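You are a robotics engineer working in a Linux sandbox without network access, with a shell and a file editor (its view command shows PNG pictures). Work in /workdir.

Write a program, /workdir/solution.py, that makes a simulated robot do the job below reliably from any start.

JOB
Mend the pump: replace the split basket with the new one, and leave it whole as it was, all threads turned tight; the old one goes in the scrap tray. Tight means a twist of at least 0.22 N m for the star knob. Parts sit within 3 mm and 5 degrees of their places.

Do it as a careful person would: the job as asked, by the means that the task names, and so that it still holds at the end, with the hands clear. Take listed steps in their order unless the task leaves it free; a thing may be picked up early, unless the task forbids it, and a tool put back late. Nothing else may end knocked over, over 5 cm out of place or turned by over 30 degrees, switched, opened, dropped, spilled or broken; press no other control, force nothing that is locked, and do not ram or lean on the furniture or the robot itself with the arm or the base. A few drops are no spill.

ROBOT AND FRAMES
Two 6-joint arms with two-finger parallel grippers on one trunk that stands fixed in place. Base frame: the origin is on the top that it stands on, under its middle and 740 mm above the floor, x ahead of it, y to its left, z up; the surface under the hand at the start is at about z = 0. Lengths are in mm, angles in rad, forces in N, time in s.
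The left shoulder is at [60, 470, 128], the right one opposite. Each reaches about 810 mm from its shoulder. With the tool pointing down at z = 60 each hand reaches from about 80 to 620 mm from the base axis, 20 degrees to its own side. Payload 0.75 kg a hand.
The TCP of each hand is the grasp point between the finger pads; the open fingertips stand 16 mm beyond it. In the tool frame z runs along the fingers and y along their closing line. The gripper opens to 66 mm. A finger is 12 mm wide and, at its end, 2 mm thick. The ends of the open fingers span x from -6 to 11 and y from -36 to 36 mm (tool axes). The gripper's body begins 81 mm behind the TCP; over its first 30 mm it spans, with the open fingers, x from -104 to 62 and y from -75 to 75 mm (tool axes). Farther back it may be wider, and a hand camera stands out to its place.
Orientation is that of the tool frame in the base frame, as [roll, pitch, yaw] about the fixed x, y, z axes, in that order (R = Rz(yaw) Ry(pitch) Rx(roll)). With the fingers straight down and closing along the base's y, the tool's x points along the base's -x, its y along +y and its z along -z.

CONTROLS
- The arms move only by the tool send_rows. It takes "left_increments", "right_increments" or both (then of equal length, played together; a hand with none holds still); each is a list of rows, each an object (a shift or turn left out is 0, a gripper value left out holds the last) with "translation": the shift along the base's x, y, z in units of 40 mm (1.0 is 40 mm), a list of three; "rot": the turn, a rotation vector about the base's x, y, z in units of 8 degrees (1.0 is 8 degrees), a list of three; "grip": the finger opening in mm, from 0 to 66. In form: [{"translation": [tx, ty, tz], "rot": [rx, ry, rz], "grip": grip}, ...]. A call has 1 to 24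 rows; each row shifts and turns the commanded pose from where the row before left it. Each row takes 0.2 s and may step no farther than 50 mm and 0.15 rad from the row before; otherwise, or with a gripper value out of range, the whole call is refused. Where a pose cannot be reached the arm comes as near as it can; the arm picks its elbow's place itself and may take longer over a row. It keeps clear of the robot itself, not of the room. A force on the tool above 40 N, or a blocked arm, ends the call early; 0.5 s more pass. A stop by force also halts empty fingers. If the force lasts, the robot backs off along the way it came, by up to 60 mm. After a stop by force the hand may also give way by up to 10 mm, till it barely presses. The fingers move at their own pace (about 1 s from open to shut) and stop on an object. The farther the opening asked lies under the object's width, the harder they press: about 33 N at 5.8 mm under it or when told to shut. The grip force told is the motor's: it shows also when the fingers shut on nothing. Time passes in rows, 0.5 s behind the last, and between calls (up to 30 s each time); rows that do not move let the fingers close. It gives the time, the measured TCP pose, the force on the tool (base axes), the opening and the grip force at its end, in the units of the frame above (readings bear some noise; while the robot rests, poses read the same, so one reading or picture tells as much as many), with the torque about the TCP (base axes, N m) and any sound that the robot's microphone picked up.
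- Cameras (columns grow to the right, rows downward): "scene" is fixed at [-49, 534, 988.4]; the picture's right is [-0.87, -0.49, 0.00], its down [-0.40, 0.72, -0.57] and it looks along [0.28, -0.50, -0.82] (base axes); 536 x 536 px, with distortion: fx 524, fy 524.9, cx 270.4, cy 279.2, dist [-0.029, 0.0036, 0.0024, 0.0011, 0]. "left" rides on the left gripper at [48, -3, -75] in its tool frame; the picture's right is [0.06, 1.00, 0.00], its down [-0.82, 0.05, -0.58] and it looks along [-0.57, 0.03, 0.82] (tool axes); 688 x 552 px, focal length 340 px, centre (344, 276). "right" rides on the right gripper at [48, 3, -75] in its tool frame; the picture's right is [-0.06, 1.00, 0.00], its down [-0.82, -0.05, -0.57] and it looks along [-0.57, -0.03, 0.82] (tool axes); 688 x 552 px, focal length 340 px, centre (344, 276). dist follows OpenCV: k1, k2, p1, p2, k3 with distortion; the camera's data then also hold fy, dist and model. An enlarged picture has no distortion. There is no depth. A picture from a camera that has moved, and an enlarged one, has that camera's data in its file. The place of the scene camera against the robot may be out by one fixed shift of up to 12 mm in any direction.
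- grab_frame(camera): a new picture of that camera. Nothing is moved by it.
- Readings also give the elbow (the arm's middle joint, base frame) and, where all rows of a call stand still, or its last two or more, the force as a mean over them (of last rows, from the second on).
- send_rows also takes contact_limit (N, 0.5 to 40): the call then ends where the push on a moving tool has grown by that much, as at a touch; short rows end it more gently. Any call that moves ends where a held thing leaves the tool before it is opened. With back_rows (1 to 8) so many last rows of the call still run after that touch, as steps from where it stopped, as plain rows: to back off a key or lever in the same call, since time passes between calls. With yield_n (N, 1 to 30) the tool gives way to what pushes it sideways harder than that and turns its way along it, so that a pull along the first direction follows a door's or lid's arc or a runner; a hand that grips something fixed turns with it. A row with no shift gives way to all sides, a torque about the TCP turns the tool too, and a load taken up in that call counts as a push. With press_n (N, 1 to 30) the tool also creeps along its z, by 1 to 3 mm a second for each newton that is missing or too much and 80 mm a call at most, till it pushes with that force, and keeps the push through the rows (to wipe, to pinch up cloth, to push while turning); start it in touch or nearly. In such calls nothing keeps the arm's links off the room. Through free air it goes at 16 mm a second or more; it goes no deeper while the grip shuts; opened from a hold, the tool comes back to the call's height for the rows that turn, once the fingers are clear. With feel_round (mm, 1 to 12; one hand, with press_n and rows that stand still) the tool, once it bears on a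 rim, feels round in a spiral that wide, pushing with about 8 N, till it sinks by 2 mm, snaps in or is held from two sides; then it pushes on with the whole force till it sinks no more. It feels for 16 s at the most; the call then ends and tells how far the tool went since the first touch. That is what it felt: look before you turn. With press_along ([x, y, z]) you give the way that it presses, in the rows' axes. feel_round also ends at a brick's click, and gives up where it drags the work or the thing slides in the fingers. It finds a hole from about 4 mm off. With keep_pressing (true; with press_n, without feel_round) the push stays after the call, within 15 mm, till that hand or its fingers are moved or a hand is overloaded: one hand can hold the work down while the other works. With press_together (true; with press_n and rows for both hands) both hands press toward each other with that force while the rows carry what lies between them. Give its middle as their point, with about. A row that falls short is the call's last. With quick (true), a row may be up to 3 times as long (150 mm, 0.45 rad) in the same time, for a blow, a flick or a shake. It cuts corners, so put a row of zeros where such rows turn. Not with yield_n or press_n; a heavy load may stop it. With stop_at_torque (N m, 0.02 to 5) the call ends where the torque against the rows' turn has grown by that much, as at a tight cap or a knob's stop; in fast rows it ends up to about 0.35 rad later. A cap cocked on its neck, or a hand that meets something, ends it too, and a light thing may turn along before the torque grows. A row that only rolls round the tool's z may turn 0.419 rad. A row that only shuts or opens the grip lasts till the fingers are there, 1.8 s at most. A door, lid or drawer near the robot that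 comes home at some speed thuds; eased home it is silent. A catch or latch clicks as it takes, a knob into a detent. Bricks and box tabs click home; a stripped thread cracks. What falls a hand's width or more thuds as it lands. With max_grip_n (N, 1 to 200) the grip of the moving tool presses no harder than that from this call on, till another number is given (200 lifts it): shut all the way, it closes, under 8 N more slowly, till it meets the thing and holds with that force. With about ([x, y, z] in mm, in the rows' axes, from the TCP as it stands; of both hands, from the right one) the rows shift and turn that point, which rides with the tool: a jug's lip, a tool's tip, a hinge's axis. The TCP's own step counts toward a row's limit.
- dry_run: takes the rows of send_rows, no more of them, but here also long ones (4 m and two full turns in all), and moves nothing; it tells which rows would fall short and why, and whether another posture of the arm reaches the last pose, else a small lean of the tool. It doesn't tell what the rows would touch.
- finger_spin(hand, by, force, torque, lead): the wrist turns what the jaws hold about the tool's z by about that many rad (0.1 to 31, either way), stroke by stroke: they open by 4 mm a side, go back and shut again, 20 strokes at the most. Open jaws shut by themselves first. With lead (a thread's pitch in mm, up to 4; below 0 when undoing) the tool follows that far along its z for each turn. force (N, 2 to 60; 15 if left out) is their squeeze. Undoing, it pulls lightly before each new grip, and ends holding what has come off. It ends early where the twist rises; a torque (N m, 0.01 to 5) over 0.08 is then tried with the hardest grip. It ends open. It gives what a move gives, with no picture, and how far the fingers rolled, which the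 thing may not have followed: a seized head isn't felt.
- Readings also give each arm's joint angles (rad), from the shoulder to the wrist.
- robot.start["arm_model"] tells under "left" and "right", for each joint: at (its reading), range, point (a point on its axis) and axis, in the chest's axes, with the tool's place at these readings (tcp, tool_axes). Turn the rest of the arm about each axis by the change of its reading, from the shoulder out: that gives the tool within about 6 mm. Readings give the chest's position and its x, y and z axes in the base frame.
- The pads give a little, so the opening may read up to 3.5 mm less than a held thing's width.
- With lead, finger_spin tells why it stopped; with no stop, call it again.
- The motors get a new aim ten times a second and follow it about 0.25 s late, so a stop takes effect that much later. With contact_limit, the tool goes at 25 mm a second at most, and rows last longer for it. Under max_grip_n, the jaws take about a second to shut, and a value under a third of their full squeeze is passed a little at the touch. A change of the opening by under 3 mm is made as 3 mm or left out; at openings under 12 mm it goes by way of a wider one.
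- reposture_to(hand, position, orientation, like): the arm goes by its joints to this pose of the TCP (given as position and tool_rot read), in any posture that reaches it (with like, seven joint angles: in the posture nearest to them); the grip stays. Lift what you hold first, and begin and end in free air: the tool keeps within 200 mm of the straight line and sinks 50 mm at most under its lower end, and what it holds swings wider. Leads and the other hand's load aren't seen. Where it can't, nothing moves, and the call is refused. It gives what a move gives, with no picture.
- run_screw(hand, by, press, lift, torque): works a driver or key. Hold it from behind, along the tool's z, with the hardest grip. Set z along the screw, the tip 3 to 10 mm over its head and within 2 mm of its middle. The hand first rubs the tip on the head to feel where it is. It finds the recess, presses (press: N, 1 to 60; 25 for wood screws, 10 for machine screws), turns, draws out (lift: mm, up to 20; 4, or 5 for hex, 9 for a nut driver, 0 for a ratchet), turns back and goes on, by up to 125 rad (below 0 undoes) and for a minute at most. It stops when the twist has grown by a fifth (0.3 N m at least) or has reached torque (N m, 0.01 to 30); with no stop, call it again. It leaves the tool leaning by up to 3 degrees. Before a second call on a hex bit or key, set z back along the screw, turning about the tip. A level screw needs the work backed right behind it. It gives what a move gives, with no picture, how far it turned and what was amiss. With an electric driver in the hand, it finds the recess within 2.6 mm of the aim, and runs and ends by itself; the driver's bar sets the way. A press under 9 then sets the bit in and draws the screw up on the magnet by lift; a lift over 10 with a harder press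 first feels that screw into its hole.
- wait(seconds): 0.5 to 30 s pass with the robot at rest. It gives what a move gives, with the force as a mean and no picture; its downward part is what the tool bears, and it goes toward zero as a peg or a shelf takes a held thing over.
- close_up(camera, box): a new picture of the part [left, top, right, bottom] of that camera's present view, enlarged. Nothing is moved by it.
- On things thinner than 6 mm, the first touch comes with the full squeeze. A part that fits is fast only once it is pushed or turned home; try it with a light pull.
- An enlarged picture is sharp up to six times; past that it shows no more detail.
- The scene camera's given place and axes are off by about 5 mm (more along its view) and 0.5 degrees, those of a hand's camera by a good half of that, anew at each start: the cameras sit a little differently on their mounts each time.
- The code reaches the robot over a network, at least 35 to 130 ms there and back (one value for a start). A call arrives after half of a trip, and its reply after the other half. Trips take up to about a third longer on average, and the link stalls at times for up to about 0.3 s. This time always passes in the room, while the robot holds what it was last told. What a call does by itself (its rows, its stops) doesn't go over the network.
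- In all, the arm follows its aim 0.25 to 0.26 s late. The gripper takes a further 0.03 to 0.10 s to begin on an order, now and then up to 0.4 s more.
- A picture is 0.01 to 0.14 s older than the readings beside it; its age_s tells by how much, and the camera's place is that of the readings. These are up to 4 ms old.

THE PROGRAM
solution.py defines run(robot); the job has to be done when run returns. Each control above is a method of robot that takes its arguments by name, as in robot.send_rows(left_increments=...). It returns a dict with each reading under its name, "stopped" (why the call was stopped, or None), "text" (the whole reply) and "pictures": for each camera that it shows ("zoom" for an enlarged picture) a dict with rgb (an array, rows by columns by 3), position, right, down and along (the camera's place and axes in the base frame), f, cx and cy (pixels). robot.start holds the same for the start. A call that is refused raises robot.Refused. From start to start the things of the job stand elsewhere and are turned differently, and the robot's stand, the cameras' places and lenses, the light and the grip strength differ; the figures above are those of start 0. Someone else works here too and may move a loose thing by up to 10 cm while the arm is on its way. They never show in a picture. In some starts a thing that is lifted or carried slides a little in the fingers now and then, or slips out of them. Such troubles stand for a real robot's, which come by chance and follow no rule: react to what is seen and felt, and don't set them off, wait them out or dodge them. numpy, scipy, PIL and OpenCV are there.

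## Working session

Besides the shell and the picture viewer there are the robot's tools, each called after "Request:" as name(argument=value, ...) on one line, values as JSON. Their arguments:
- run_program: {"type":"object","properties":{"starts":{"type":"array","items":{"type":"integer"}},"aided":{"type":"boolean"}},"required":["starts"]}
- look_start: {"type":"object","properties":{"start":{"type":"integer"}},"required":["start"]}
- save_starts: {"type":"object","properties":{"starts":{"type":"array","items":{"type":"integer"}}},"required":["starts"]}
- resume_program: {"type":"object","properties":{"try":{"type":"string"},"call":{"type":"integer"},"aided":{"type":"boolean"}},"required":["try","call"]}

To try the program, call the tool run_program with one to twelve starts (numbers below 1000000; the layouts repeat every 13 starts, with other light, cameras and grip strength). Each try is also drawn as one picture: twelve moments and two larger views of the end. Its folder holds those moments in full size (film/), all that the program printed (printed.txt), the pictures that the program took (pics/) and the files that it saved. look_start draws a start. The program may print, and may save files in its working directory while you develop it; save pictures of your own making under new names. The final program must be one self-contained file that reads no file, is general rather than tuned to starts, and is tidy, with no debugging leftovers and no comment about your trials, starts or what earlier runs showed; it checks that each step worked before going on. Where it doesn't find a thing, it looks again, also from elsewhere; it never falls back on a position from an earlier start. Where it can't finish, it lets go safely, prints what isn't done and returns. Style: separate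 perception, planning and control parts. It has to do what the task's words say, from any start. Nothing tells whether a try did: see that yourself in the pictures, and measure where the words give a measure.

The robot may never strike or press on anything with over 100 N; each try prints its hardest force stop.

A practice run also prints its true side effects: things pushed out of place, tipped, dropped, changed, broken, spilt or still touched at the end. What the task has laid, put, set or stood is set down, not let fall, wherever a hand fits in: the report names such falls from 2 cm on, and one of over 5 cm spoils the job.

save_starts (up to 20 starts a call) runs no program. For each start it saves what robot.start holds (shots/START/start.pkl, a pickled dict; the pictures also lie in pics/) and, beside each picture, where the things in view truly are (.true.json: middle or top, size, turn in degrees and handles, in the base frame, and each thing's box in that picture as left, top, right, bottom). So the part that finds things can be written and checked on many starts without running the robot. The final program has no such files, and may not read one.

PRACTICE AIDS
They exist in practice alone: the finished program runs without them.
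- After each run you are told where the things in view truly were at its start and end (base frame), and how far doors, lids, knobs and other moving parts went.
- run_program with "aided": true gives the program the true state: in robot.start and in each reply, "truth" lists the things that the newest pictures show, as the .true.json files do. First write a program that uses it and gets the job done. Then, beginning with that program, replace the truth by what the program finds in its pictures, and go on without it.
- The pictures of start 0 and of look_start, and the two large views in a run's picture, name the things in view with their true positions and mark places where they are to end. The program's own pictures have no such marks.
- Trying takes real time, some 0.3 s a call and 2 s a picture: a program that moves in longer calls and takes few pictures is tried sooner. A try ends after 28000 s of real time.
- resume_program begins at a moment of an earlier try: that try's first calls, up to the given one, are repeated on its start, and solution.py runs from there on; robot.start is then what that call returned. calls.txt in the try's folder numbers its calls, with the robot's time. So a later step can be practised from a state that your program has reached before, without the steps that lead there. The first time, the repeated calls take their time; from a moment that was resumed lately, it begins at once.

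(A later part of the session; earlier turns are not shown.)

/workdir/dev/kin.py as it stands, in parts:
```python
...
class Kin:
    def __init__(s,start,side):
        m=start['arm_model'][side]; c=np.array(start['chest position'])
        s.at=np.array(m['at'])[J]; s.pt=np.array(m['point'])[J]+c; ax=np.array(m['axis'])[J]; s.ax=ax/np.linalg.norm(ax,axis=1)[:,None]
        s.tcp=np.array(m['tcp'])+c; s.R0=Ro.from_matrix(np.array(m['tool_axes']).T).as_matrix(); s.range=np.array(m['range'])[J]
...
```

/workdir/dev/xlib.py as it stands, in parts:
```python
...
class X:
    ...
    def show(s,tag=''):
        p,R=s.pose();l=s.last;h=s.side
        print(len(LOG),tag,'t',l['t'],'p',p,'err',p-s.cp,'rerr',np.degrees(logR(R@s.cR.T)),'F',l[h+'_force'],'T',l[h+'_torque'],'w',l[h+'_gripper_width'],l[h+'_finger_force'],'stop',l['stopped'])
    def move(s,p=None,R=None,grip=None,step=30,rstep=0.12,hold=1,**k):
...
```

View /tmp/a.png

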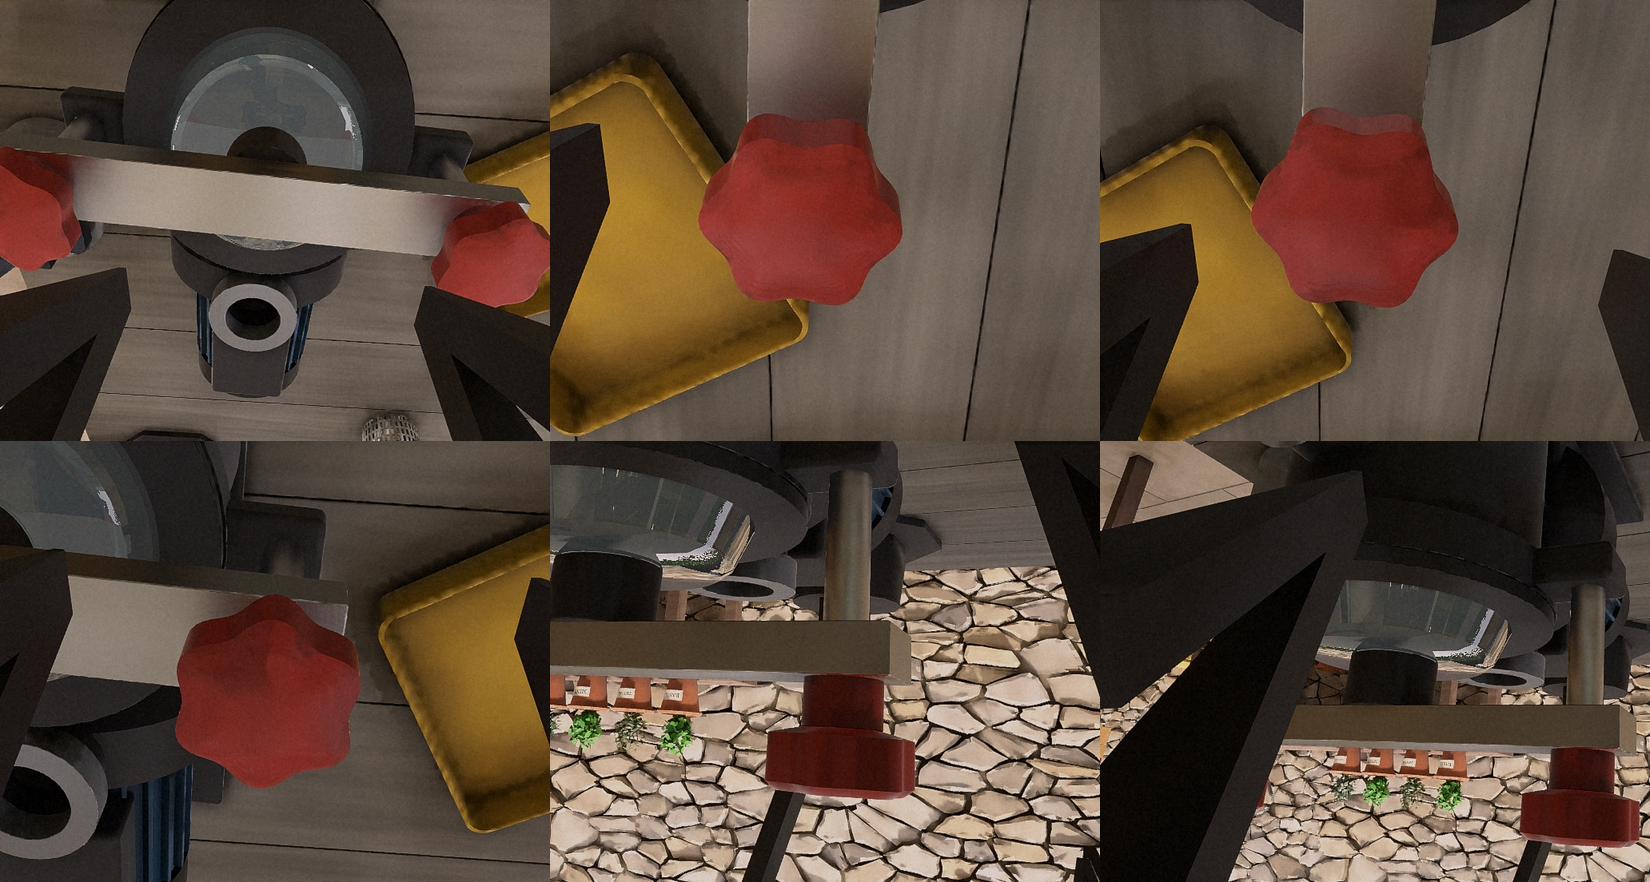

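View /tmp/b.png

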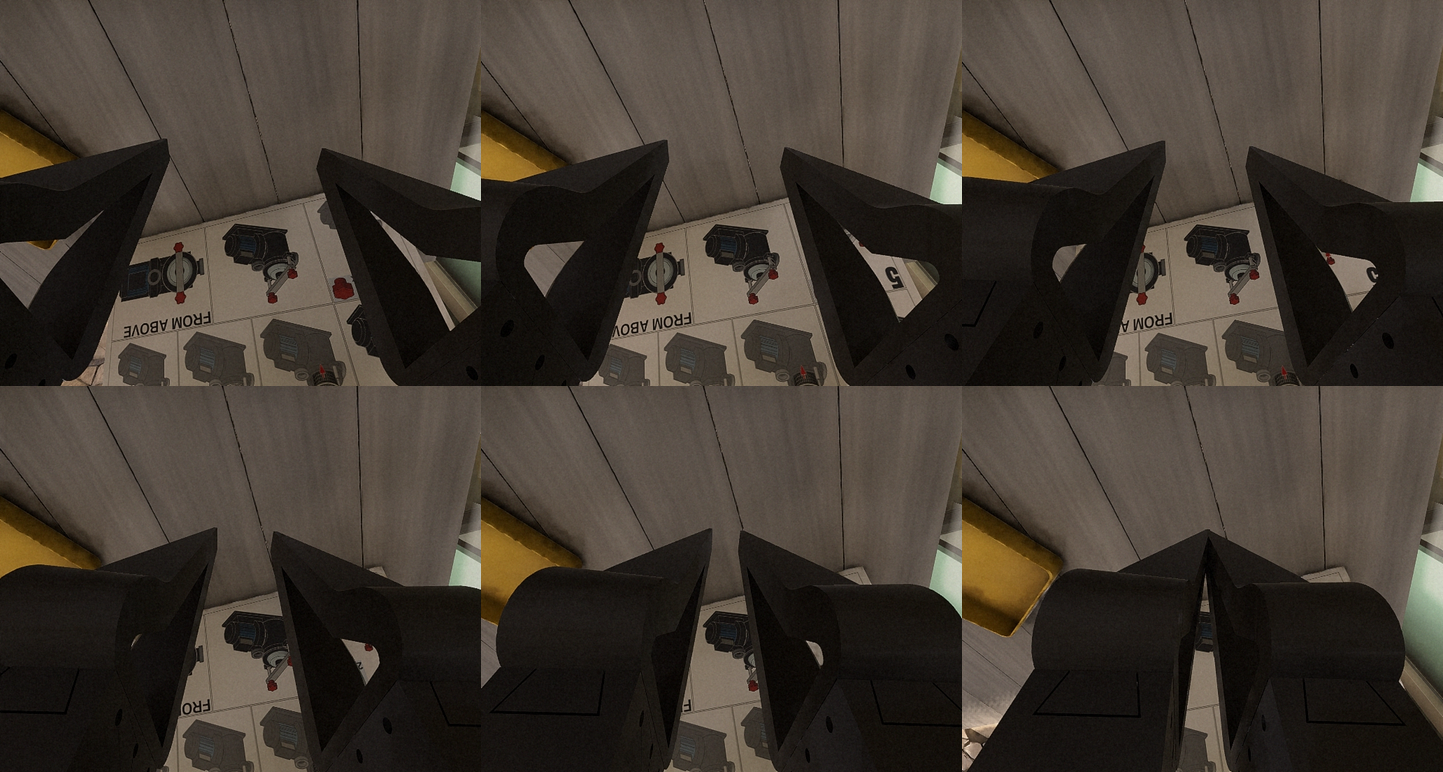

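```bash
mkdir -p /workdir/src && cd /workdir && cat > src/a_geom.py <<'E'
import math
from dataclasses import dataclass, field

import cv2
import numpy as np
from scipy.spatial.transform import Rotation

# =============================================================================
# Geometry.  Poses are 4 x 4 matrices; lengths are in mm, angles in rad.
# =============================================================================

DEG = math.pi / 180
UP = np.array([0.0, 0.0, 1.0])


def rotation(vector):
    return Rotation.from_rotvec(vector).as_matrix()


def rotation_vector(matrix):
    return Rotation.from_matrix(matrix).as_rotvec()


def pose(position=(0, 0, 0), axes=None):
    result = np.eye(4)
    result[:3, 3] = position
    if axes is not None:
        result[:3, :3] = axes
    return result


def upright(x, y, z=0.0, yaw=0.0):
    return pose((x, y, z), rotation(UP * yaw))


def inverse(frame):
    return pose(-frame[:3, :3].T @ frame[:3, 3], frame[:3, :3].T)


def transform(frame, points):
    return np.asarray(points, float) @ frame[:3, :3].T + frame[:3, 3]


def shifted(frame, shift):
    return pose(frame[:3, 3] + shift, frame[:3, :3])


def nudge(change, pivot):
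    """The motion that turns by change[3:] about pivot and then shifts by change[:3]."""
    turn = rotation(change[3:])
    return pose(pivot + change[:3] - turn @ pivot, turn)


def difference(goal, frame):
    """Shift and rotation vector that take frame to goal."""
    return np.r_[goal[:3, 3] - frame[:3, 3], rotation_vector(goal[:3, :3] @ frame[:3, :3].T)]


def yaw_of(frame):
    return math.atan2(frame[1, 0], frame[0, 0])


def lean_of(frame):
    return math.acos(min(1.0, frame[2, 2]))


def bearing(vector):
    return math.atan2(vector[1], vector[0])


def wrap(angle, period=2 * math.pi):
    return (angle + period / 2) % period - period / 2


def length(vector):
    return float(np.linalg.norm(vector))


def spread(*deviations):
    """Covariance of a pose from its deviations: three in mm, three in degrees."""
    return np.diag((np.array(deviations, float) * [1, 1, 1, DEG, DEG, DEG]) ** 2)

E
cat > src/b_shape.py <<'E'

# =============================================================================
# Perception: shapes made of edges and solids
# =============================================================================

ANY, BRIGHT, DARK, RED, YELLOW = range(5)   # how a face differs from what lies past its edge


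@dataclass
class Shape:
    """Edges to look for, and the solids that hide what is behind them.

    An edge point is a row: position (3), tangent (3), direction off its face (3), cue.
    """
    edges: np.ndarray = field(default_factory=lambda: np.zeros((0, 10)))
    cylinders: list = field(default_factory=list)   # (x, y, radius, bottom, top)
    boxes: list = field(default_factory=list)       # (low corner, high corner)
    columns: list = field(default_factory=list)     # cylinders with a cue for their outline

    def __add__(self, other):
        return Shape(np.vstack([self.edges, other.edges]), self.cylinders + other.cylinders,
                     self.boxes + other.boxes, self.columns + other.columns)

    def moved(self, shift):
        x, y, z = shift
        edges = self.edges.copy()
        edges[:, :3] += shift

        def move(c):
            return (c[0] + x, c[1] + y, c[2], c[3] + z, c[4] + z) + tuple(c[5:])
        return Shape(edges, [move(c) for c in self.cylinders],
                     [(np.add(low, shift), np.add(high, shift)) for low, high in self.boxes],
                     [move(c) for c in self.columns])

    def edges_from(self, eye):
        """All edge points, with the outlines of the columns as seen from eye."""
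        rows = [self.edges]
        for x, y, radius, bottom, top, cue in self.columns:
            distance = math.hypot(eye[0] - x, eye[1] - y)
            if distance < 2 * radius:
                continue
            for side in (-1, 1):
                angle = math.atan2(eye[1] - y, eye[0] - x) + side * math.acos(radius / distance)
                out = np.array([math.cos(angle), math.sin(angle), 0.0])
                foot = np.array([x, y, 0.0]) + radius * out
                rows.append(line(foot + UP * bottom, foot + UP * top, out, cue, 2.5).edges)
        return np.vstack(rows)

    def hides(self, eye, points, slack=0.8):
        """Which points lie behind the solids, seen from eye (all in the shape's frame)."""
        ray = eye - points
        ray[np.abs(ray) < 1e-9] = 1e-9
        hidden = np.zeros(len(points), bool)

        def slab(axis, low, high):
            a, b = (low - points[:, axis]) / ray[:, axis], (high - points[:, axis]) / ray[:, axis]
            return np.minimum(a, b), np.maximum(a, b)

        def crossed(spans):
            enter = np.max([s[0] for s in spans], axis=0)
            leave = np.min([s[1] for s in spans], axis=0)
            return (np.maximum(enter, 0) < np.minimum(leave, 1))

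        for x, y, radius, bottom, top in self.cylinders:
            offset = points[:, :2] - (x, y)
            a = (ray[:, :2] ** 2).sum(1)
            b = (offset * ray[:, :2]).sum(1)
            root = np.sqrt(np.maximum(b * b - a * ((offset ** 2).sum(1) - (radius - slack) ** 2), 0))
            hidden |= crossed([((-b - root) / a, (-b + root) / a), slab(2, bottom + slack, top - slack)])
        for low, high in self.boxes:
            hidden |= crossed([slab(i, low[i] + slack, high[i] - slack) for i in range(3)])
        return hidden


def curve(points, tangents, outs, cue):
    rows = np.zeros((len(points), 10))
    rows[:, :3], rows[:, 3:6], rows[:, 6:9], rows[:, 9] = points, tangents, outs, cue
    return Shape(rows)


def line(start, end, out, cue, step=4.0):
    start, end = np.array(start, float), np.array(end, float)
    count = max(2, round(length(end - start) / step))
    share = (np.arange(count)[:, None] + 0.5) / count
    return curve(start + share * (end - start), (end - start) / length(end - start), out, cue)


def ring(radius, z, cue, count, centre=(0, 0), hole=False):
    """A level circle: the outer edge of a face, or with hole its inner edge."""
    angle = (np.arange(count) + 0.5) * 2 * math.pi / count
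    out = np.c_[np.cos(angle), np.sin(angle), np.zeros(count)]
    return curve(radius * out + (*centre, z), np.cross(UP, out), -out if hole else out, cue)


def rectangle(half_x, half_y, z, cue, step=4.0, corner=0.0):
    shape = Shape()
    for s in (-1, 1):
        shape += line((s * half_x, corner - half_y, z), (s * half_x, half_y - corner, z), (s, 0, 0), cue, step)
        shape += line((corner - half_x, s * half_y, z), (half_x - corner, s * half_y, z), (0, s, 0), cue, step)
    return shape


def cylinder(radius, bottom, top, centre=(0, 0), cue=None):
    solid = (*centre, radius, bottom, top)
    return Shape(cylinders=[solid], columns=[] if cue is None else [solid + (cue,)])


def box(low, high):
    return Shape(boxes=[(np.array(low, float), np.array(high, float))])

E
cat > src/d_view.py <<'E'

# =============================================================================
# Perception: fitting a shape to a picture
# =============================================================================


class View:
    """A picture, with the pose that its camera is believed to have."""

    def __init__(self, picture, frame=None):
        self.rgb = picture["rgb"]
        self.height, self.width = self.rgb.shape[:2]
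        self.focal = np.array([picture["f"], picture.get("fy", picture["f"])])
        self.centre = np.array([picture["cx"], picture["cy"]]) - 0.5
        self.dist = picture.get("dist")
        if frame is None:
            axes = np.column_stack([picture[name] for name in ("right", "down", "along")])
            frame = pose(picture["position"], Rotation.from_matrix(axes).as_matrix())
        self.frame = frame
        self.blocked = np.zeros((self.height, self.width), np.uint8)
        smooth = cv2.GaussianBlur(self.rgb.astype(np.float32), (0, 0), 0.7)
        red, green, blue = cv2.split(smooth + 12)
        self.layers = cv2.merge([np.sqrt((red + green + blue) / 3) / 4,
                                 (red - green) / (red + green) * 1.6,
                                 (green - blue) / (green + blue) * 1.6])

    @property
    def eye(self):
        return self.frame[:3, 3]

    def project(self, points):
        """Pixels and depths of points."""
        local = (np.asarray(points, float) - self.eye) @ self.frame[:3, :3]
        depth = local[..., 2]
        plane = local[..., :2] / np.maximum(depth, 1.0)[..., None]
        if self.dist is not None:
            k1, k2, p1, p2, k3 = self.dist
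            x, y = np.clip(plane[..., 0], -1.5, 1.5), np.clip(plane[..., 1], -1.5, 1.5)
            r2 = x * x + y * y
            gain = 1 + r2 * (k1 + r2 * (k2 + r2 * k3))
            plane = np.stack([x * gain + 2 * p1 * x * y + p2 * (r2 + 2 * x * x),
                              y * gain + p1 * (r2 + 2 * y * y) + 2 * p2 * x * y], -1)
        return plane * self.focal + self.centre, depth

    def on_level(self, pixel, z):
        """The point at height z that shows at pixel."""
        plane = (np.asarray(pixel, float) - self.centre) / self.focal
        if self.dist is not None:
            plane = cv2.undistortPoints(plane.reshape(1, 1, 2), np.eye(3), np.array(self.dist, float))[0, 0]
        ray = self.frame[:3, :3] @ np.r_[plane, 1.0]
        return self.eye + ray * (z - self.eye[2]) / min(ray[2], -1e-3)

    def shows(self, points, margin=4):
        """Which points fall in the picture, clear of its blocked parts."""
        pixel, depth = self.project(points)
        inside = ((depth > 15) & (pixel.min(-1) >= margin)
                  & (pixel[..., 0] < self.width - margin) & (pixel[..., 1] < self.height - margin))
        pixel = np.where(inside[..., None], pixel, 0).astype(int)
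        return inside & (self.blocked[pixel[..., 1], pixel[..., 0]] == 0)

    def sample(self, image, pixels):
        grid = np.ascontiguousarray(pixels, np.float32)
        return cv2.remap(image, grid, None, cv2.INTER_LINEAR, borderMode=cv2.BORDER_REPLICATE)


def visible_edges(view, shape, frame, others=()):
    """The shape's edge points that the view should show; others are (shape, frame) in the way."""
    edges = shape.edges_from(transform(inverse(frame), view.eye))
    points = transform(frame, edges[:, :3])
    keep = view.shows(points)
    for other, place, slack in [(shape, frame, 0.8)] + [(s, f, -1.0) for s, f in others]:
        back = inverse(place)
        keep &= ~other.hides(transform(back, view.eye), transform(back, points), slack)
    edges = edges[keep]
    pixels, _ = view.project(points[keep])
    ahead, _ = view.project(transform(frame, edges[:, :3] + 0.5 * edges[:, 3:6]))
    scale = 0.5 * view.focal[0] / np.maximum(view.project(points[keep])[1], 1)
    return edges[np.linalg.norm(ahead - pixels, axis=1) > 0.2 * scale]


def edge_pixels(view, edges, frame):
    """Pixels of edge points, and the unit normals there that point off their faces."""
    pixels, _ = view.project(transform(frame, edges[:, :3]))
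    tangent = view.project(transform(frame, edges[:, :3] + 0.5 * edges[:, 3:6]))[0] - pixels
    out = view.project(transform(frame, edges[:, :3] + 0.5 * edges[:, 6:9]))[0] - pixels
    normal = np.c_[tangent[:, 1], -tangent[:, 0]] / np.maximum(np.linalg.norm(tangent, axis=1), 1e-9)[:, None]
    return pixels, normal * np.where((normal * out).sum(1) < 0, -1, 1)[:, None]


def contrast(slope, cues):
    """How strongly the slopes of the three layers (points x samples x 3) speak for each cue."""
    light, red, yellow = slope[..., 0], slope[..., 1], slope[..., 2]
    by_cue = [np.sqrt(light ** 2 + red ** 2 + yellow ** 2), -light, light, -red, -yellow]
    return np.choose(cues.astype(int)[:, None], by_cue)


def find_edges(view, pixels, normals, cues, reach):
    """Search along each normal; gives the offset of the likeliest edge and its weight."""
    count = int(reach) + 3
    steps = np.arange(-count, count + 1)
    grid = pixels[:, None] + steps[None, :, None] * normals[:, None]
    sideways = np.c_[-normals[:, 1], normals[:, 0]][:, None]
    profile = np.mean([view.sample(view.layers, grid + s * sideways) for s in (-2, -1, 0, 1, 2)], axis=0)
    slope = contrast((profile[:, 2:] - profile[:, :-2]) / 2, cues)
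    left, middle, right = slope[:, :-2], slope[:, 1:-1], slope[:, 2:]
    offset = steps[2:-2] + np.clip(0.5 * (left - right) / np.minimum(left - 2 * middle + right, -1e-9), -0.5, 0.5)
    strength = np.where((middle > left) & (middle >= right), middle, 0)
    weight = np.clip((strength - 0.012) / 0.03, 0, 1)
    best = np.argmax(weight * np.sqrt(strength) * np.exp(-2 * (offset / reach) ** 2), axis=1)
    index = np.arange(len(pixels))
    return offset[index, best], weight[index, best]


@dataclass
class Fit:
    frame: np.ndarray        # the fitted pose
    information: np.ndarray  # what the picture alone tells about a nudge about the pivot
    support: float           # share of the expected edge points that were found in place
    count: int               # number of expected edge points


def fit_shape(view, shape, frame, doubt, pivot=None, others=(), reach=12.0, start=None):
    """Move shape from frame until its edges match the picture's.

    doubt is the covariance of frame as a nudge about pivot; start is a better first guess.
    """
    pivot = frame[:3, 3] if pivot is None else pivot
    prior = np.linalg.inv(doubt)
    change = np.zeros(6)
    if start is not None:
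        motion = start @ inverse(frame)
        change = np.r_[transform(motion, pivot) - pivot, rotation_vector(motion[:3, :3])]
    probes = np.diag([0.05, 0.05, 0.05, 3e-4, 3e-4, 3e-4])
    information, support, count = np.zeros((6, 6)), 0.0, 0
    for search in [r for r in (32, 24, 16, 12, 8, 6, 4) if r <= reach] + [3, 2.5, 2.5]:
        now = nudge(change, pivot) @ frame
        edges = visible_edges(view, shape, now, others)
        if len(edges) < 8:
            return Fit(frame, np.zeros((6, 6)), 0.0, len(edges))
        pixels, normals = edge_pixels(view, edges, now)
        offset, weight = find_edges(view, pixels, normals, edges[:, 9], search)
        jacobian = np.column_stack([
            ((view.project(transform(nudge(change + probe, pivot) @ frame, edges[:, :3]))[0] - pixels)
             * normals).sum(1) / probe.sum() for probe in probes])
        step = np.zeros(6)
        for tolerance in (search, search / 2, search / 3, search / 3):
            trust = weight / (1 + ((offset - jacobian @ step) / tolerance) ** 2) ** 2 / (0.7 + search / 3) ** 2
            information = jacobian.T @ (trust[:, None] * jacobian)
            step = np.linalg.solve(information + prior, jacobian.T @ (trust * offset) - prior @ change)
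        change += step
        support = float(np.mean((weight > 0.2) & (np.abs(offset - jacobian @ step) < 1.2)))
        count = len(edges)
    return Fit(nudge(change, pivot) @ frame, information, support, count)


def best_guess(view, shape, guesses, others=(), blur=2.0):
    """Scores of many poses of shape by the contrast along its edges, in a blurred picture."""
    layers = cv2.GaussianBlur(view.layers, (0, 0), blur)
    scores = []
    for frame in guesses:
        edges = visible_edges(view, shape, frame, others)
        if len(edges) < 8:
            scores.append(0.0)
            continue
        pixels, normals = edge_pixels(view, edges, frame)
        slope = view.sample(layers, (pixels + blur * normals)[:, None]) - view.sample(layers, (pixels - blur * normals)[:, None])
        scores.append(float(np.clip(contrast(slope, edges[:, 9]), -0.1, 0.25).mean()))
    return np.array(scores)


def best_shifts(view, shape, frame, radius, others=(), keep=3):
    """Poses near frame at which the outline, slid up to radius pixels over the picture, matches best."""
    edges = visible_edges(view, shape, frame, others)
    if len(edges) < 8:
        return [frame]
    edges = edges[::1 + len(edges) // 250]
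    pixels, normals = edge_pixels(view, edges, frame)
    layers = cv2.GaussianBlur(view.layers, (0, 0), 2.5)
    steps = np.arange(-radius, radius + 1, 3.0)
    shifts = np.stack(np.meshgrid(steps, steps), -1).reshape(-1, 2)
    grid = pixels[:, None] + shifts[None]
    slope = view.sample(layers, grid + 3 * normals[:, None]) - view.sample(layers, grid - 3 * normals[:, None])
    free = view.sample(view.blocked, grid) == 0
    score = (np.clip(contrast(slope, edges[:, 9]), -0.1, 0.3) * free).mean(0).reshape(len(steps), -1).astype(np.float32)
    peaks = np.flatnonzero(score >= cv2.dilate(score, np.ones((5, 5))))
    middle = transform(frame, edges[:, :3]).mean(0)
    depth = view.project(middle)[1]
    return [shifted(frame, view.frame[:3, :2] @ shifts[i] * depth / view.focal[0])
            for i in peaks[np.argsort(-score.flat[peaks])[:keep]]]


def search_shape(view, shape, frame, doubt, pivot=None, others=(), radius=45):
    """Like fit_shape, for a frame that may be out by up to radius pixels."""
    starts = [None] + best_shifts(view, shape, frame, radius, others)
    fits = [fit_shape(view, shape, frame, doubt, pivot, others, 12, start) for start in starts]
    most = max(fit.count for fit in fits)
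    return max(fits, key=lambda fit: fit.support * min(fit.count, 0.8 * most))

E
cat > dev/dbg.py <<'E'
import json,pickle,glob,os,cv2,numpy as np
np.set_printoptions(precision=2,suppress=True,linewidth=200)
def load(path):
    path=path.replace('.png','')
    d=json.load(open(path+'.json'));d['rgb']=cv2.imread(path+'.png')[:,:,::-1].copy();return d
COL=[(255,255,0),(0,255,0),(0,255,255),(255,0,255),(0,128,255)]
def draw(view,items,scale=1,gain=1.0):
    im=cv2.resize(np.clip(view.rgb*gain,0,255).astype(np.uint8),None,fx=scale,fy=scale,interpolation=cv2.INTER_CUBIC)
    for it in items:
        shape,frame=it[:2];others=it[2] if len(it)>2 else ()
        e=visible_edges(view,shape,frame,others)
        if not len(e):continue
        px,n=edge_pixels(view,e,frame)
        for p,c in zip(px,e[:,9]):
            q=(p+.5)*scale-.5
            cv2.circle(im,(int(round(q[0]*16)),int(round(q[1]*16))),12,COL[int(c)],-1,cv2.LINE_AA,4)
    return im
def sheet(ims,path='/tmp/a.png',cols=3,scale=1.0):
    if scale!=1: ims=[cv2.resize(i,None,fx=scale,fy=scale,interpolation=cv2.INTER_AREA) for i in ims]
    h=max(i.shape[0] for i in ims);w=max(i.shape[1] for i in ims);cols=min(cols,len(ims))
    W=np.zeros((h*((len(ims)+cols-1)//cols),w*cols,3),np.uint8)
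    for j,i in enumerate(ims): W[(j//cols)*h:(j//cols)*h+i.shape[0],(j%cols)*w:(j%cols)*w+i.shape[1]]=i
    cv2.imwrite(path,W[:,:,::-1])
E
cat > dev/env.py <<'E'
import glob
for _f in sorted(glob.glob('/workdir/src/*.py'))+['/workdir/dev/dbg.py']:
    exec(compile(open(_f).read(),_f,'exec'))
E
cat > /tmp/t.py <<'E'
exec(open('/workdir/dev/env.py').read())
# finger corner pixels at several openings
ims=[]
for n in ('031','035'):
    v=load(f'runs/005_start1/pics/{n}_left')
    im=np.clip((v['rgb']/255.)**0.55*330,0,255).astype(np.uint8)[170:,:]
    im=cv2.resize(im,None,fx=2,fy=2,interpolation=cv2.INTER_CUBIC)
    for x in range(0,688,50): cv2.line(im,(2*x,0),(2*x,10),(255,255,0));cv2.putText(im,str(x),(2*x,22),0,.4,(255,255,0))
    for y in range(200,552,50): cv2.line(im,(0,2*(y-170)),(10,2*(y-170)),(255,255,0));cv2.putText(im,str(y),(12,2*(y-170)),0,.4,(255,255,0))
    ims.append(im)
sheet(ims,cols=1)
E
python3 /tmp/t.py
```

```text
(no output)
```

View /tmp/a.png

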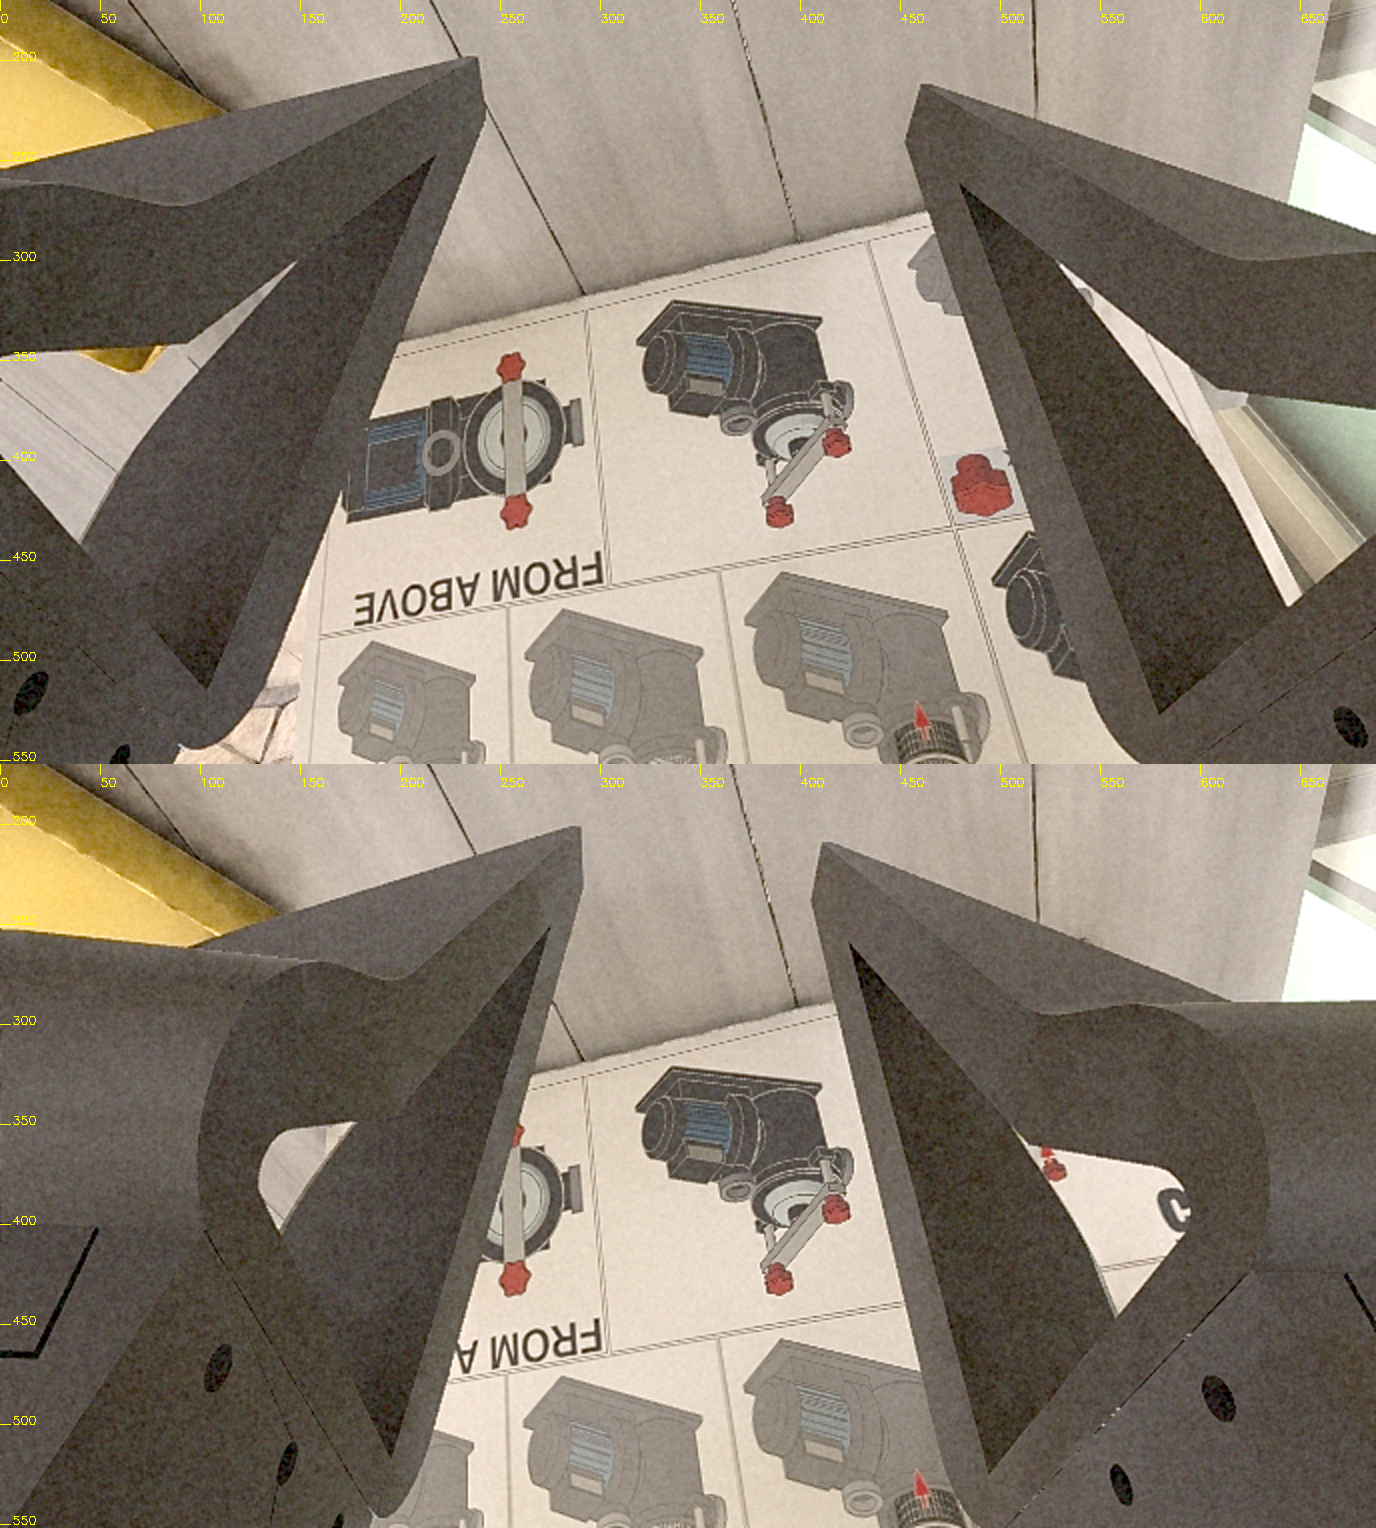

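```bash
cd /workdir && cat > dev/bundle.py <<'E'
def visible_index(view,shape,frame,others=()):
    al=shape.edges_from(transform(inverse(frame),view.eye))
    vis=visible_edges(view,shape,frame,others)
    key={tuple(np.round(r[:6],5)) for r in vis}
    return np.array([i for i,r in enumerate(al) if tuple(np.round(r[:6],5)) in key],int),len(al)
def bundle(obs,make,params,free,frames,doubts,reaches=(10,7,5,4,3,3,2.5,2.5),psig=5.0):
    """obs: list of (view, frame index, extra); make(params, extra)->shape; frames: initial poses; doubts: cov"""
    params=dict(params);p0=dict(params);n=len(free);m=len(frames);ch=np.zeros((m,6))
    for reach in reaches:
        H=np.zeros((n+6*m,n+6*m));g=np.zeros(n+6*m);stats=[]
        cache={}
        for view,k,extra in obs:
            if extra not in cache:
                cache[extra]=[make(params,extra)]+[make({**params,f:params[f]+1e-3},extra) for f in free]
            shapes=cache[extra];piv=frames[k][:3,3]
            F=nudge(ch[k],piv)@frames[k];eye=transform(inverse(F),view.eye)
            idx,N=visible_index(view,shapes[0],F)
            if len(idx)<5: stats.append((0,0));continue
            e=shapes[0].edges_from(eye)[idx];px,nm=edge_pixels(view,e,F)
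            z=max(1,view.focal[0]/1200) if reach>4 else 1
            off,w=find_edges(view,px,nm,e[:,9],reach*z)
            Jm=np.zeros((len(e),n+6*m))
            for j in range(n):
                e2=shapes[j+1].edges_from(eye)
                if len(e2)==N: Jm[:,j]=((view.project(transform(F,e2[idx,:3]))[0]-px)*nm).sum(1)/1e-3
            for j in range(6):
                d=np.zeros(6);d[j]=1e-4
                Jm[:,n+6*k+j]=((view.project(transform(nudge(ch[k]+d,piv)@frames[k],e[:,:3]))[0]-px)*nm).sum(1)/1e-4
            t=w/(1+(off/(reach*z/2))**2)**2
            H+=Jm.T@(t[:,None]*Jm);g+=Jm.T@(t*off);stats.append((len(e),np.mean((w>.2)&(abs(off)<1.2))))
        for j,f in enumerate(free): H[j,j]+=1/psig**2;g[j]-=(params[f]-p0[f])/psig**2
        for k in range(m):
            s=slice(n+6*k,n+6*k+6);P=np.linalg.inv(doubts[k]);H[s,s]+=P;g[s]-=P@ch[k]
        d=np.linalg.solve(H,g)
        for j,f in enumerate(free): params[f]+=d[j]
        ch+=d[n:].reshape(m,6)
    sd=np.sqrt(np.diag(np.linalg.inv(H)))
    print(' '.join(f'{f}={params[f]:.2f}({sd[j]:.2f})' for j,f in enumerate(free)))
    return params,[nudge(ch[k],frames[k][:3,3])@frames[k] for k in range(m)],ch,stats
def toolpose(r,side): return pose(r[side+'_position'],Rotation.from_euler('xyz',r[side+'_tool_rot']).as_matrix())
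E
sed -i "s#\['/workdir/dev/dbg.py'\]#['/workdir/dev/dbg.py','/workdir/dev/bundle.py']#" dev/env.py
cat > /tmp/t.py <<'E'
exec(open('/workdir/dev/env.py').read())
starts=[int(d) for d in os.listdir('shots')]
M={}
for h in('left','right'):
    a=[inverse(toolpose(d,h))@View(d['pictures'][h]).frame for d in (pickle.load(open(f'shots/{s}/start.pkl','rb')) for s in starts)]
    M[h]=pose(np.mean([x[:3,3] for x in a],0),Rotation.from_matrix([x[:3,:3] for x in a]).mean().as_matrix())
    print(h,np.round(M[h],4).tolist())
v=View(load('runs/005_start1/pics/031_left'),M['left'])
def bp(u,w,y):
    ray=v.frame[:3,:3]@np.r_[(np.array([u,w])-v.centre)/v.focal,1];return v.eye+ray*(y-v.eye[1])/ray[1]
for p in((239,198.5),(242.5,228.5),(130,510)):print(bp(*p,-33))
for p in((461,212),(452.5,241),(545,480)):print(bp(*p,33))
def make(p,w):
    sh=Shape()
    for s in(-1,1):
        f=lambda x,y,z:np.array([x,s*(y+w/2),z])
        A=f(p['xa'],p['ya'],p['za']);B=f(p['xb'],p['yb'],p['zb']);C=f(p['xc'],p['yc'],-35);O=f(p['xa'],p['ya']+p['t'],p['za']);O2=f(p['xo'],p['yo'],-20)
        n=lambda a,b,o,c:curve(a+(np.arange(c)[:,None]+1)/(c+1)*(b-a),(b-a)/length(b-a),o,DARK)
        sh+=n(A,B,(0,-s,0),10)+n(B,C,(0,-s,0),30)+n(O,O2,(1,0,1),30)
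    return sh
P=dict(xa=7,ya=0,za=16,xb=-4,yb=0,zb=16,xc=-9,yc=0,t=2,xo=18,yo=13)
obs=[(View(load(f'runs/005_start1/pics/{n}_left'),M['left']),0,w) for n,w in(('031',66.1),('033',50.2),('035',36.1),('038',23.9),('040',12.2))]
sheet([draw(o[0],[(make(P,o[2]),np.eye(4))],gain=1.5) for o in obs[:3:2]])
E
python3 /tmp/t.py
```

```text
left [[0.0601, -0.8165, -0.5742, 47.8398], [0.9982, 0.0492, 0.0345, -2.6806], [0.0001, -0.5752, 0.818, -75.7399], [0.0, 0.0, 0.0, 1.0]]
right [[-0.0597, -0.8167, -0.5739, 47.965], [0.9982, -0.0486, -0.0347, 2.8388], [0.0004, -0.575, 0.8182, -74.643], [0.0, 0.0, 0.0, 1.0]]
[  4.28 -33.    25.61]
[ -6.14 -33.    25.4 ]
[-15.94 -33.   -52.9 ]
[ 9.26 33.   13.37]
[-0.3  33.   13.66]
[ -8.16  33.   -50.09]
```

View /tmp/a.png

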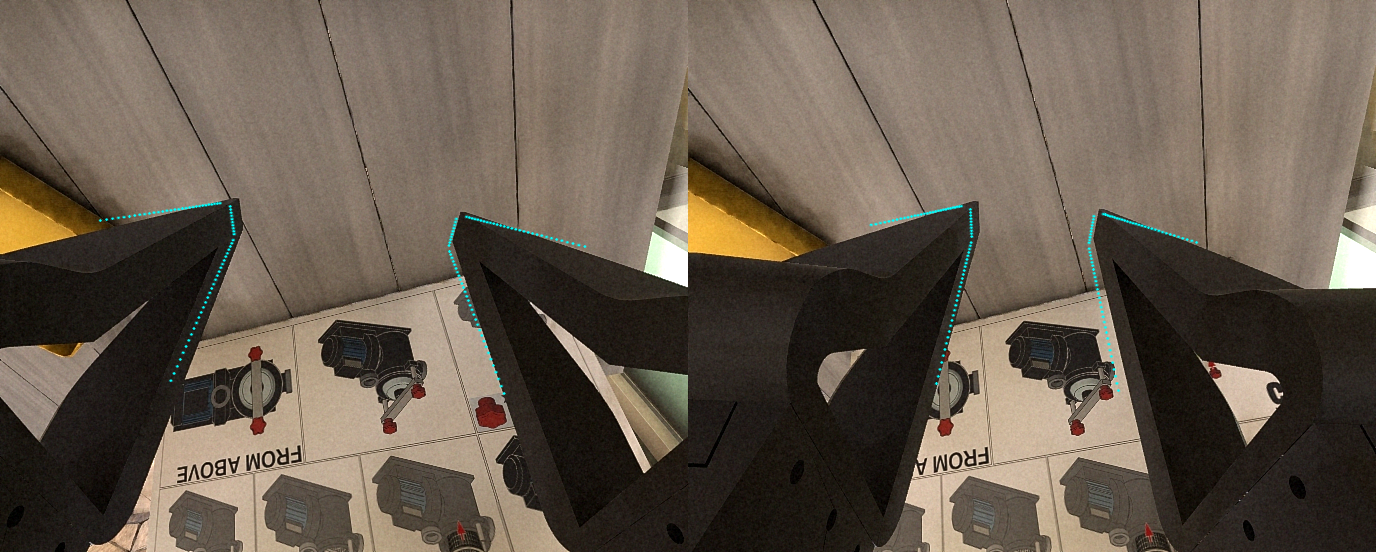

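```bash
cd /workdir && cat > /tmp/t2.py <<'E'
exec(open('/tmp/t.py').read().split("sheet(")[0].replace("print(","(lambda *a:0)("))
P.update(xa=7,za=18,xb=-3,zb=18,xo=14,yo=14,xc=-10)
frames=[np.eye(4)];doubts=[spread(2,2,2,.3,.3,.3)];meta=[None]
for s in sorted(starts):
    d=pickle.load(open(f'shots/{s}/start.pkl','rb'))
    for h in('left','right'):
        given=inverse(toolpose(d,h))@View(d['pictures'][h]).frame
        v=View(d['pictures'][h],given)
        f=search_shape(v,make(P,66),np.eye(4),spread(2,2,2,.3,.3,.3),radius=21)
        obs.append((v,len(frames),round(d[h+'_gripper_width'],1)));frames.append(f.frame);doubts.append(spread(2,2,2,.3,.3,.3));meta.append((s,h,given))
for it in range(3):
    P,frames,ch,st=bundle(obs,make,P,list(P),frames,doubts,reaches=(12,8,5,3,2.5) if it==0 else (4,2.5,2.5))
    # recentre gauge so the mean offset is zero
    m=np.mean([f[:3,3] for f in frames[1:]],0);print('mean',m,np.degrees(np.mean([rotation_vector(f[:3,:3]) for f in frames[1:]],0)))
    for k in('xa','xb','xc','xo'):P[k]+=m[0]
    for k in('za','zb'):P[k]+=m[2]
    frames=[shifted(f,-m*[1,0,1]) for f in frames]
print(np.array([s[1] for s in st]))
for f,mt in list(zip(frames,meta))[1:17]: print(mt[:2],f[:3,3],np.degrees(rotation_vector(f[:3,:3])),'given-mean',mt[2][:3,3]-M[mt[1]][:3,3])
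print(np.std([f[:3,3] for f in frames[1:]],0),np.degrees(np.std([rotation_vector(f[:3,:3]) for f in frames[1:]],0)))
for h in('left','right'):print(h,np.mean([f[:3,3] for f,m in zip(frames[1:],meta[1:]) if m[1]==h],0))
sheet([draw(o[0],[(make(P,o[2]),frames[o[1]])],gain=1.5)[150:450] for o in obs[2:10:2]],cols=2)
E
python3 /tmp/t2.py
```

```text
xa=7.21(0.33) ya=0.00(0.11) za=15.68(0.43) xb=-2.47(0.32) yb=-0.10(0.07) zb=15.49(0.36) xc=-18.14(0.40) yc=3.72(0.12) t=1.97(0.50) xo=14.88(0.33) yo=16.08(0.41)
mean [ 0.93 -0.12  0.24] [ 0.01  0.08 -0.04]
xa=8.04(0.33) ya=0.08(0.11) za=16.12(0.43) xb=-1.47(0.32) yb=-0.14(0.06) zb=15.58(0.35) xc=-19.34(0.38) yc=4.80(0.10) t=2.05(0.49) xo=15.67(0.33) yo=16.86(0.40)
mean [-0.01 -0.12  0.  ] [ 0.01  0.08 -0.05]
xa=8.05(0.33) ya=0.08(0.10) za=16.14(0.43) xb=-1.41(0.32) yb=-0.18(0.06) zb=15.47(0.35) xc=-19.71(0.36) yc=4.98(0.09) t=1.99(0.49) xo=15.63(0.33) yo=17.00(0.40)
mean [-0.   -0.12  0.  ] [ 0.01  0.08 -0.05]
[0.96 0.99 0.99 0.91 0.94 0.96 1.   0.99 0.99 0.97 0.93 0.98 1.   0.97 1.   0.99 0.94 0.99 1.   0.96 0.86 0.95 1.   0.96 0.99 0.99 0.91 0.97 1.   0.97 0.73 0.96 1.   1.   0.99 0.31 1.   0.84 1.
 0.96 1.   0.73 0.99 0.9  1.   0.89 1.  ]
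(0, 'left') [-0.18 -2.63  0.47] [ 0.45  0.21 -0.16] given-mean [-0.51 -1.36 -0.03]
(0, 'right') [-1.08 -2.16  3.85] [-0.26  0.04 -0.49] given-mean [-1.5  -0.99  0.06]
(1, 'left') [-1.52  2.21  3.44] [0.11 0.24 0.24] given-mean [-0.26  0.35  0.06]
(1, 'right') [-1.18 -2.66 -1.08] [-0.04 -0.41 -0.54] given-mean [ 0.37  0.67 -0.23]
(2, 'left') [-0.12  0.54 -0.93] [0.37 0.15 0.02] given-mean [-0.51  1.28 -0.04]
(2, 'right') [0.33 2.53 1.14] [-0.04  0.01 -0.6 ] given-mean [0.45 1.2  0.14]
(3, 'left') [0.66 1.35 0.97] [-0.09 -0.06  0.35] given-mean [0.79 0.68 0.28]
(3, 'right') [3.94 1.1  0.32] [-0.14  0.16 -0.07] given-mean [1.05 0.05 0.07]
(4, 'left') [ 0.68  1.28 -1.21] [0.2  0.28 0.27] given-mean [ 0.69  0.18 -0.22]
(4, 'right') [ 1.75 -0.26 -3.58] [-0.62 -0.11 -0.63] given-mean [ 0.75 -0.26  0.06]
(5, 'left') [-2.91 -1.01  0.03] [ 0.4  -0.31  0.3 ] given-mean [ 0.59 -0.44 -0.02]
(5, 'right') [ 3.9  -0.88  1.46] [0.11 0.42 0.04] given-mean [ 0.21 -0.86 -0.23]
(6, 'left') [0.04 0.83 0.92] [-0.06  0.31  0.6 ] given-mean [-0.1   0.68 -0.03]
(6, 'right') [ 1.25 -0.52 -1.61] [-0.12 -0.03 -0.25] given-mean [ 0.82  0.37 -0.13]
(7, 'left') [ 2.82 -1.12  0.13] [0.54 0.31 0.16] given-mean [0.66 0.11 0.03]
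(7, 'right') [-0.77  2.11 -2.49] [ 0.36 -0.05  1.69] given-mean [-0.1  -0.42  0.66]
[2.31 1.65 2.34] [0.31 0.19 0.56]
left [-0.29 -0.09 -0.22]
right [ 0.29 -0.16  0.22]/workdir/src/d_view.py:109: RuntimeWarning: invalid value encountered in sqrt
  best = np.argmax(weight * np.sqrt(strength) * np.exp(-2 * (offset / reach) ** 2), axis=1)
```

View /tmp/a.png

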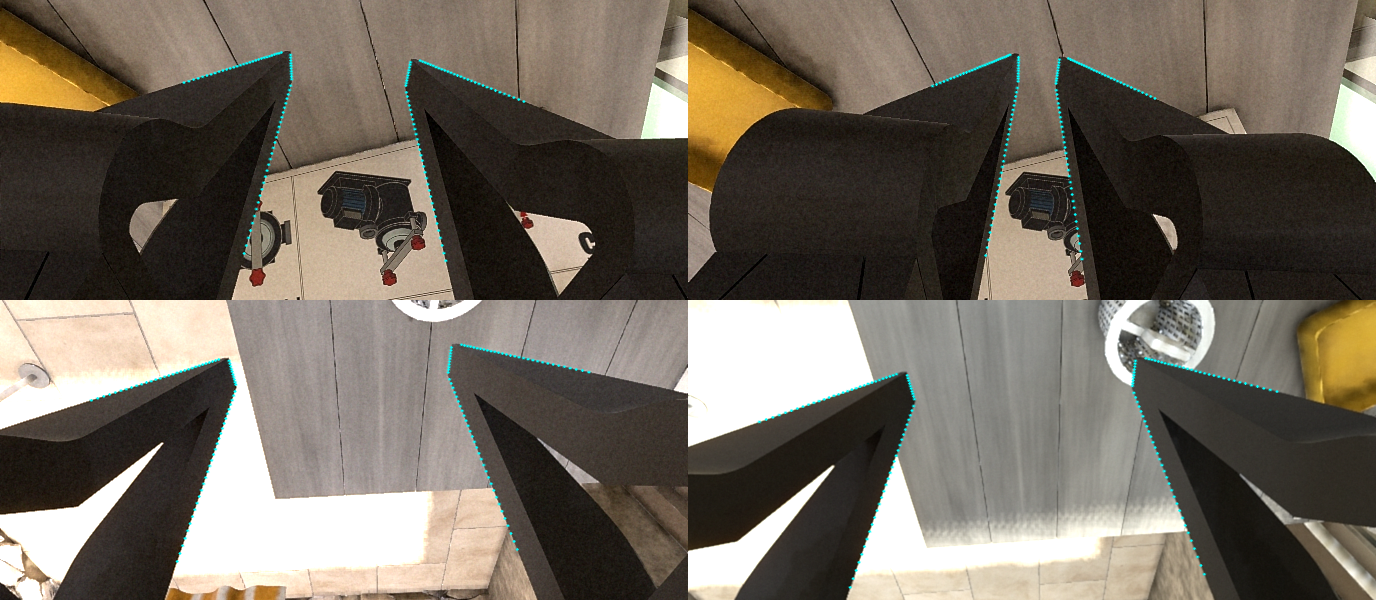

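```bash
cd /workdir && sed -i 's/strength = np.where((middle > left) \& (middle >= right), middle, 0)/strength = np.where((middle > np.maximum(left, 0)) \& (middle >= right), middle, 0)/' src/d_view.py && cat > dev/pm.py <<'E'
def nline(a,b,o,cue,c):
    a=np.array(a,float);b=np.array(b,float)
    return curve(a+(np.arange(c)[:,None]+.5)/c*(b-a),(b-a)/length(b-a),o,cue)
def star(R,amp,z,cue,count=60,amp2=0,phase=0):
    a=(np.arange(count)+.5)*2*math.pi/count
    f=lambda a:(R+amp*np.cos(6*(a-phase))+amp2*np.cos(12*(a-phase)))[:,None]*np.c_[np.cos(a),np.sin(a),0*a]
    t=f(a+1e-3)-f(a-1e-3);t/=np.linalg.norm(t,axis=1)[:,None]
    return curve(f(a)+[0,0,z],t,np.cross(t,UP),cue)
PP=dict(kR=18.2,kA=1.8,kA2=0,kz1=250,kz0=237,hub=11.5,ky=84,bx=13,by=100,lR=66,lz=171,lr=46,lz2=171,ox=87,oz=190,oR=27,orr=17,boss=15,stud=6,ear=180)
def pumpm(p,extra=None):
    sh=rectangle(p['bx'],p['by'],223,ANY,5)+box((-13,-100,209),(13,100,223))
    sh+=ring(p['lR'],p['lz'],ANY,72)+ring(p['lr'],p['lz2'],ANY,48)+cylinder(66,0,171)+cylinder(40,171,187)+cylinder(p['boss'],190,209,cue=ANY)
    sh+=ring(p['oR'],p['oz'],BRIGHT,36,(p['ox'],0))+ring(p['orr'],p['oz'],BRIGHT,24,(p['ox'],0),True)
    for s in(-1,1):
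        k=star(p['kR'],p['kA'],p['kz1'],RED,amp2=p['kA2'])+star(p['kR'],p['kA'],p['kz0'],RED,amp2=p['kA2'])+cylinder(18,237,250.5)+cylinder(p['hub'],223,236,cue=RED)
        sh+=(k+cylinder(p['stud'],175,209,cue=ANY)).moved((0,s*p['ky'],0))
    return sh
E
cat > /tmp/t.py <<'E'
exec(open('/workdir/dev/env.py').read());exec(open('dev/pm.py').read())
F=upright(182.6,99.7,0,-92.3*DEG)
ims=[]
for f,sc in(('runs/002_start1/pics/003_zoom',1.5),('runs/005_start1/pics/006_zoom',1.3)):
    v=View(load(f))
    r=search_shape(v,pumpm(PP),F,spread(8,8,8,*([.5]*3 if sc==1.5 else[3]*3)),pivot=np.array([183,100,220.]),radius=90)
    print(r.support,r.count,difference(r.frame,F))
    ims.append(draw(v,[(pumpm(PP),r.frame)],sc,1.5))
sheet(ims)
E
python3 /tmp/t.py
```

```text
0.6397228637413395 433 [  3.19   6.83 -12.06   0.     0.01  -0.01]
0.5982658959537572 346 [ -2.45 -16.58  -0.52  -0.03  -0.     0.01]
```

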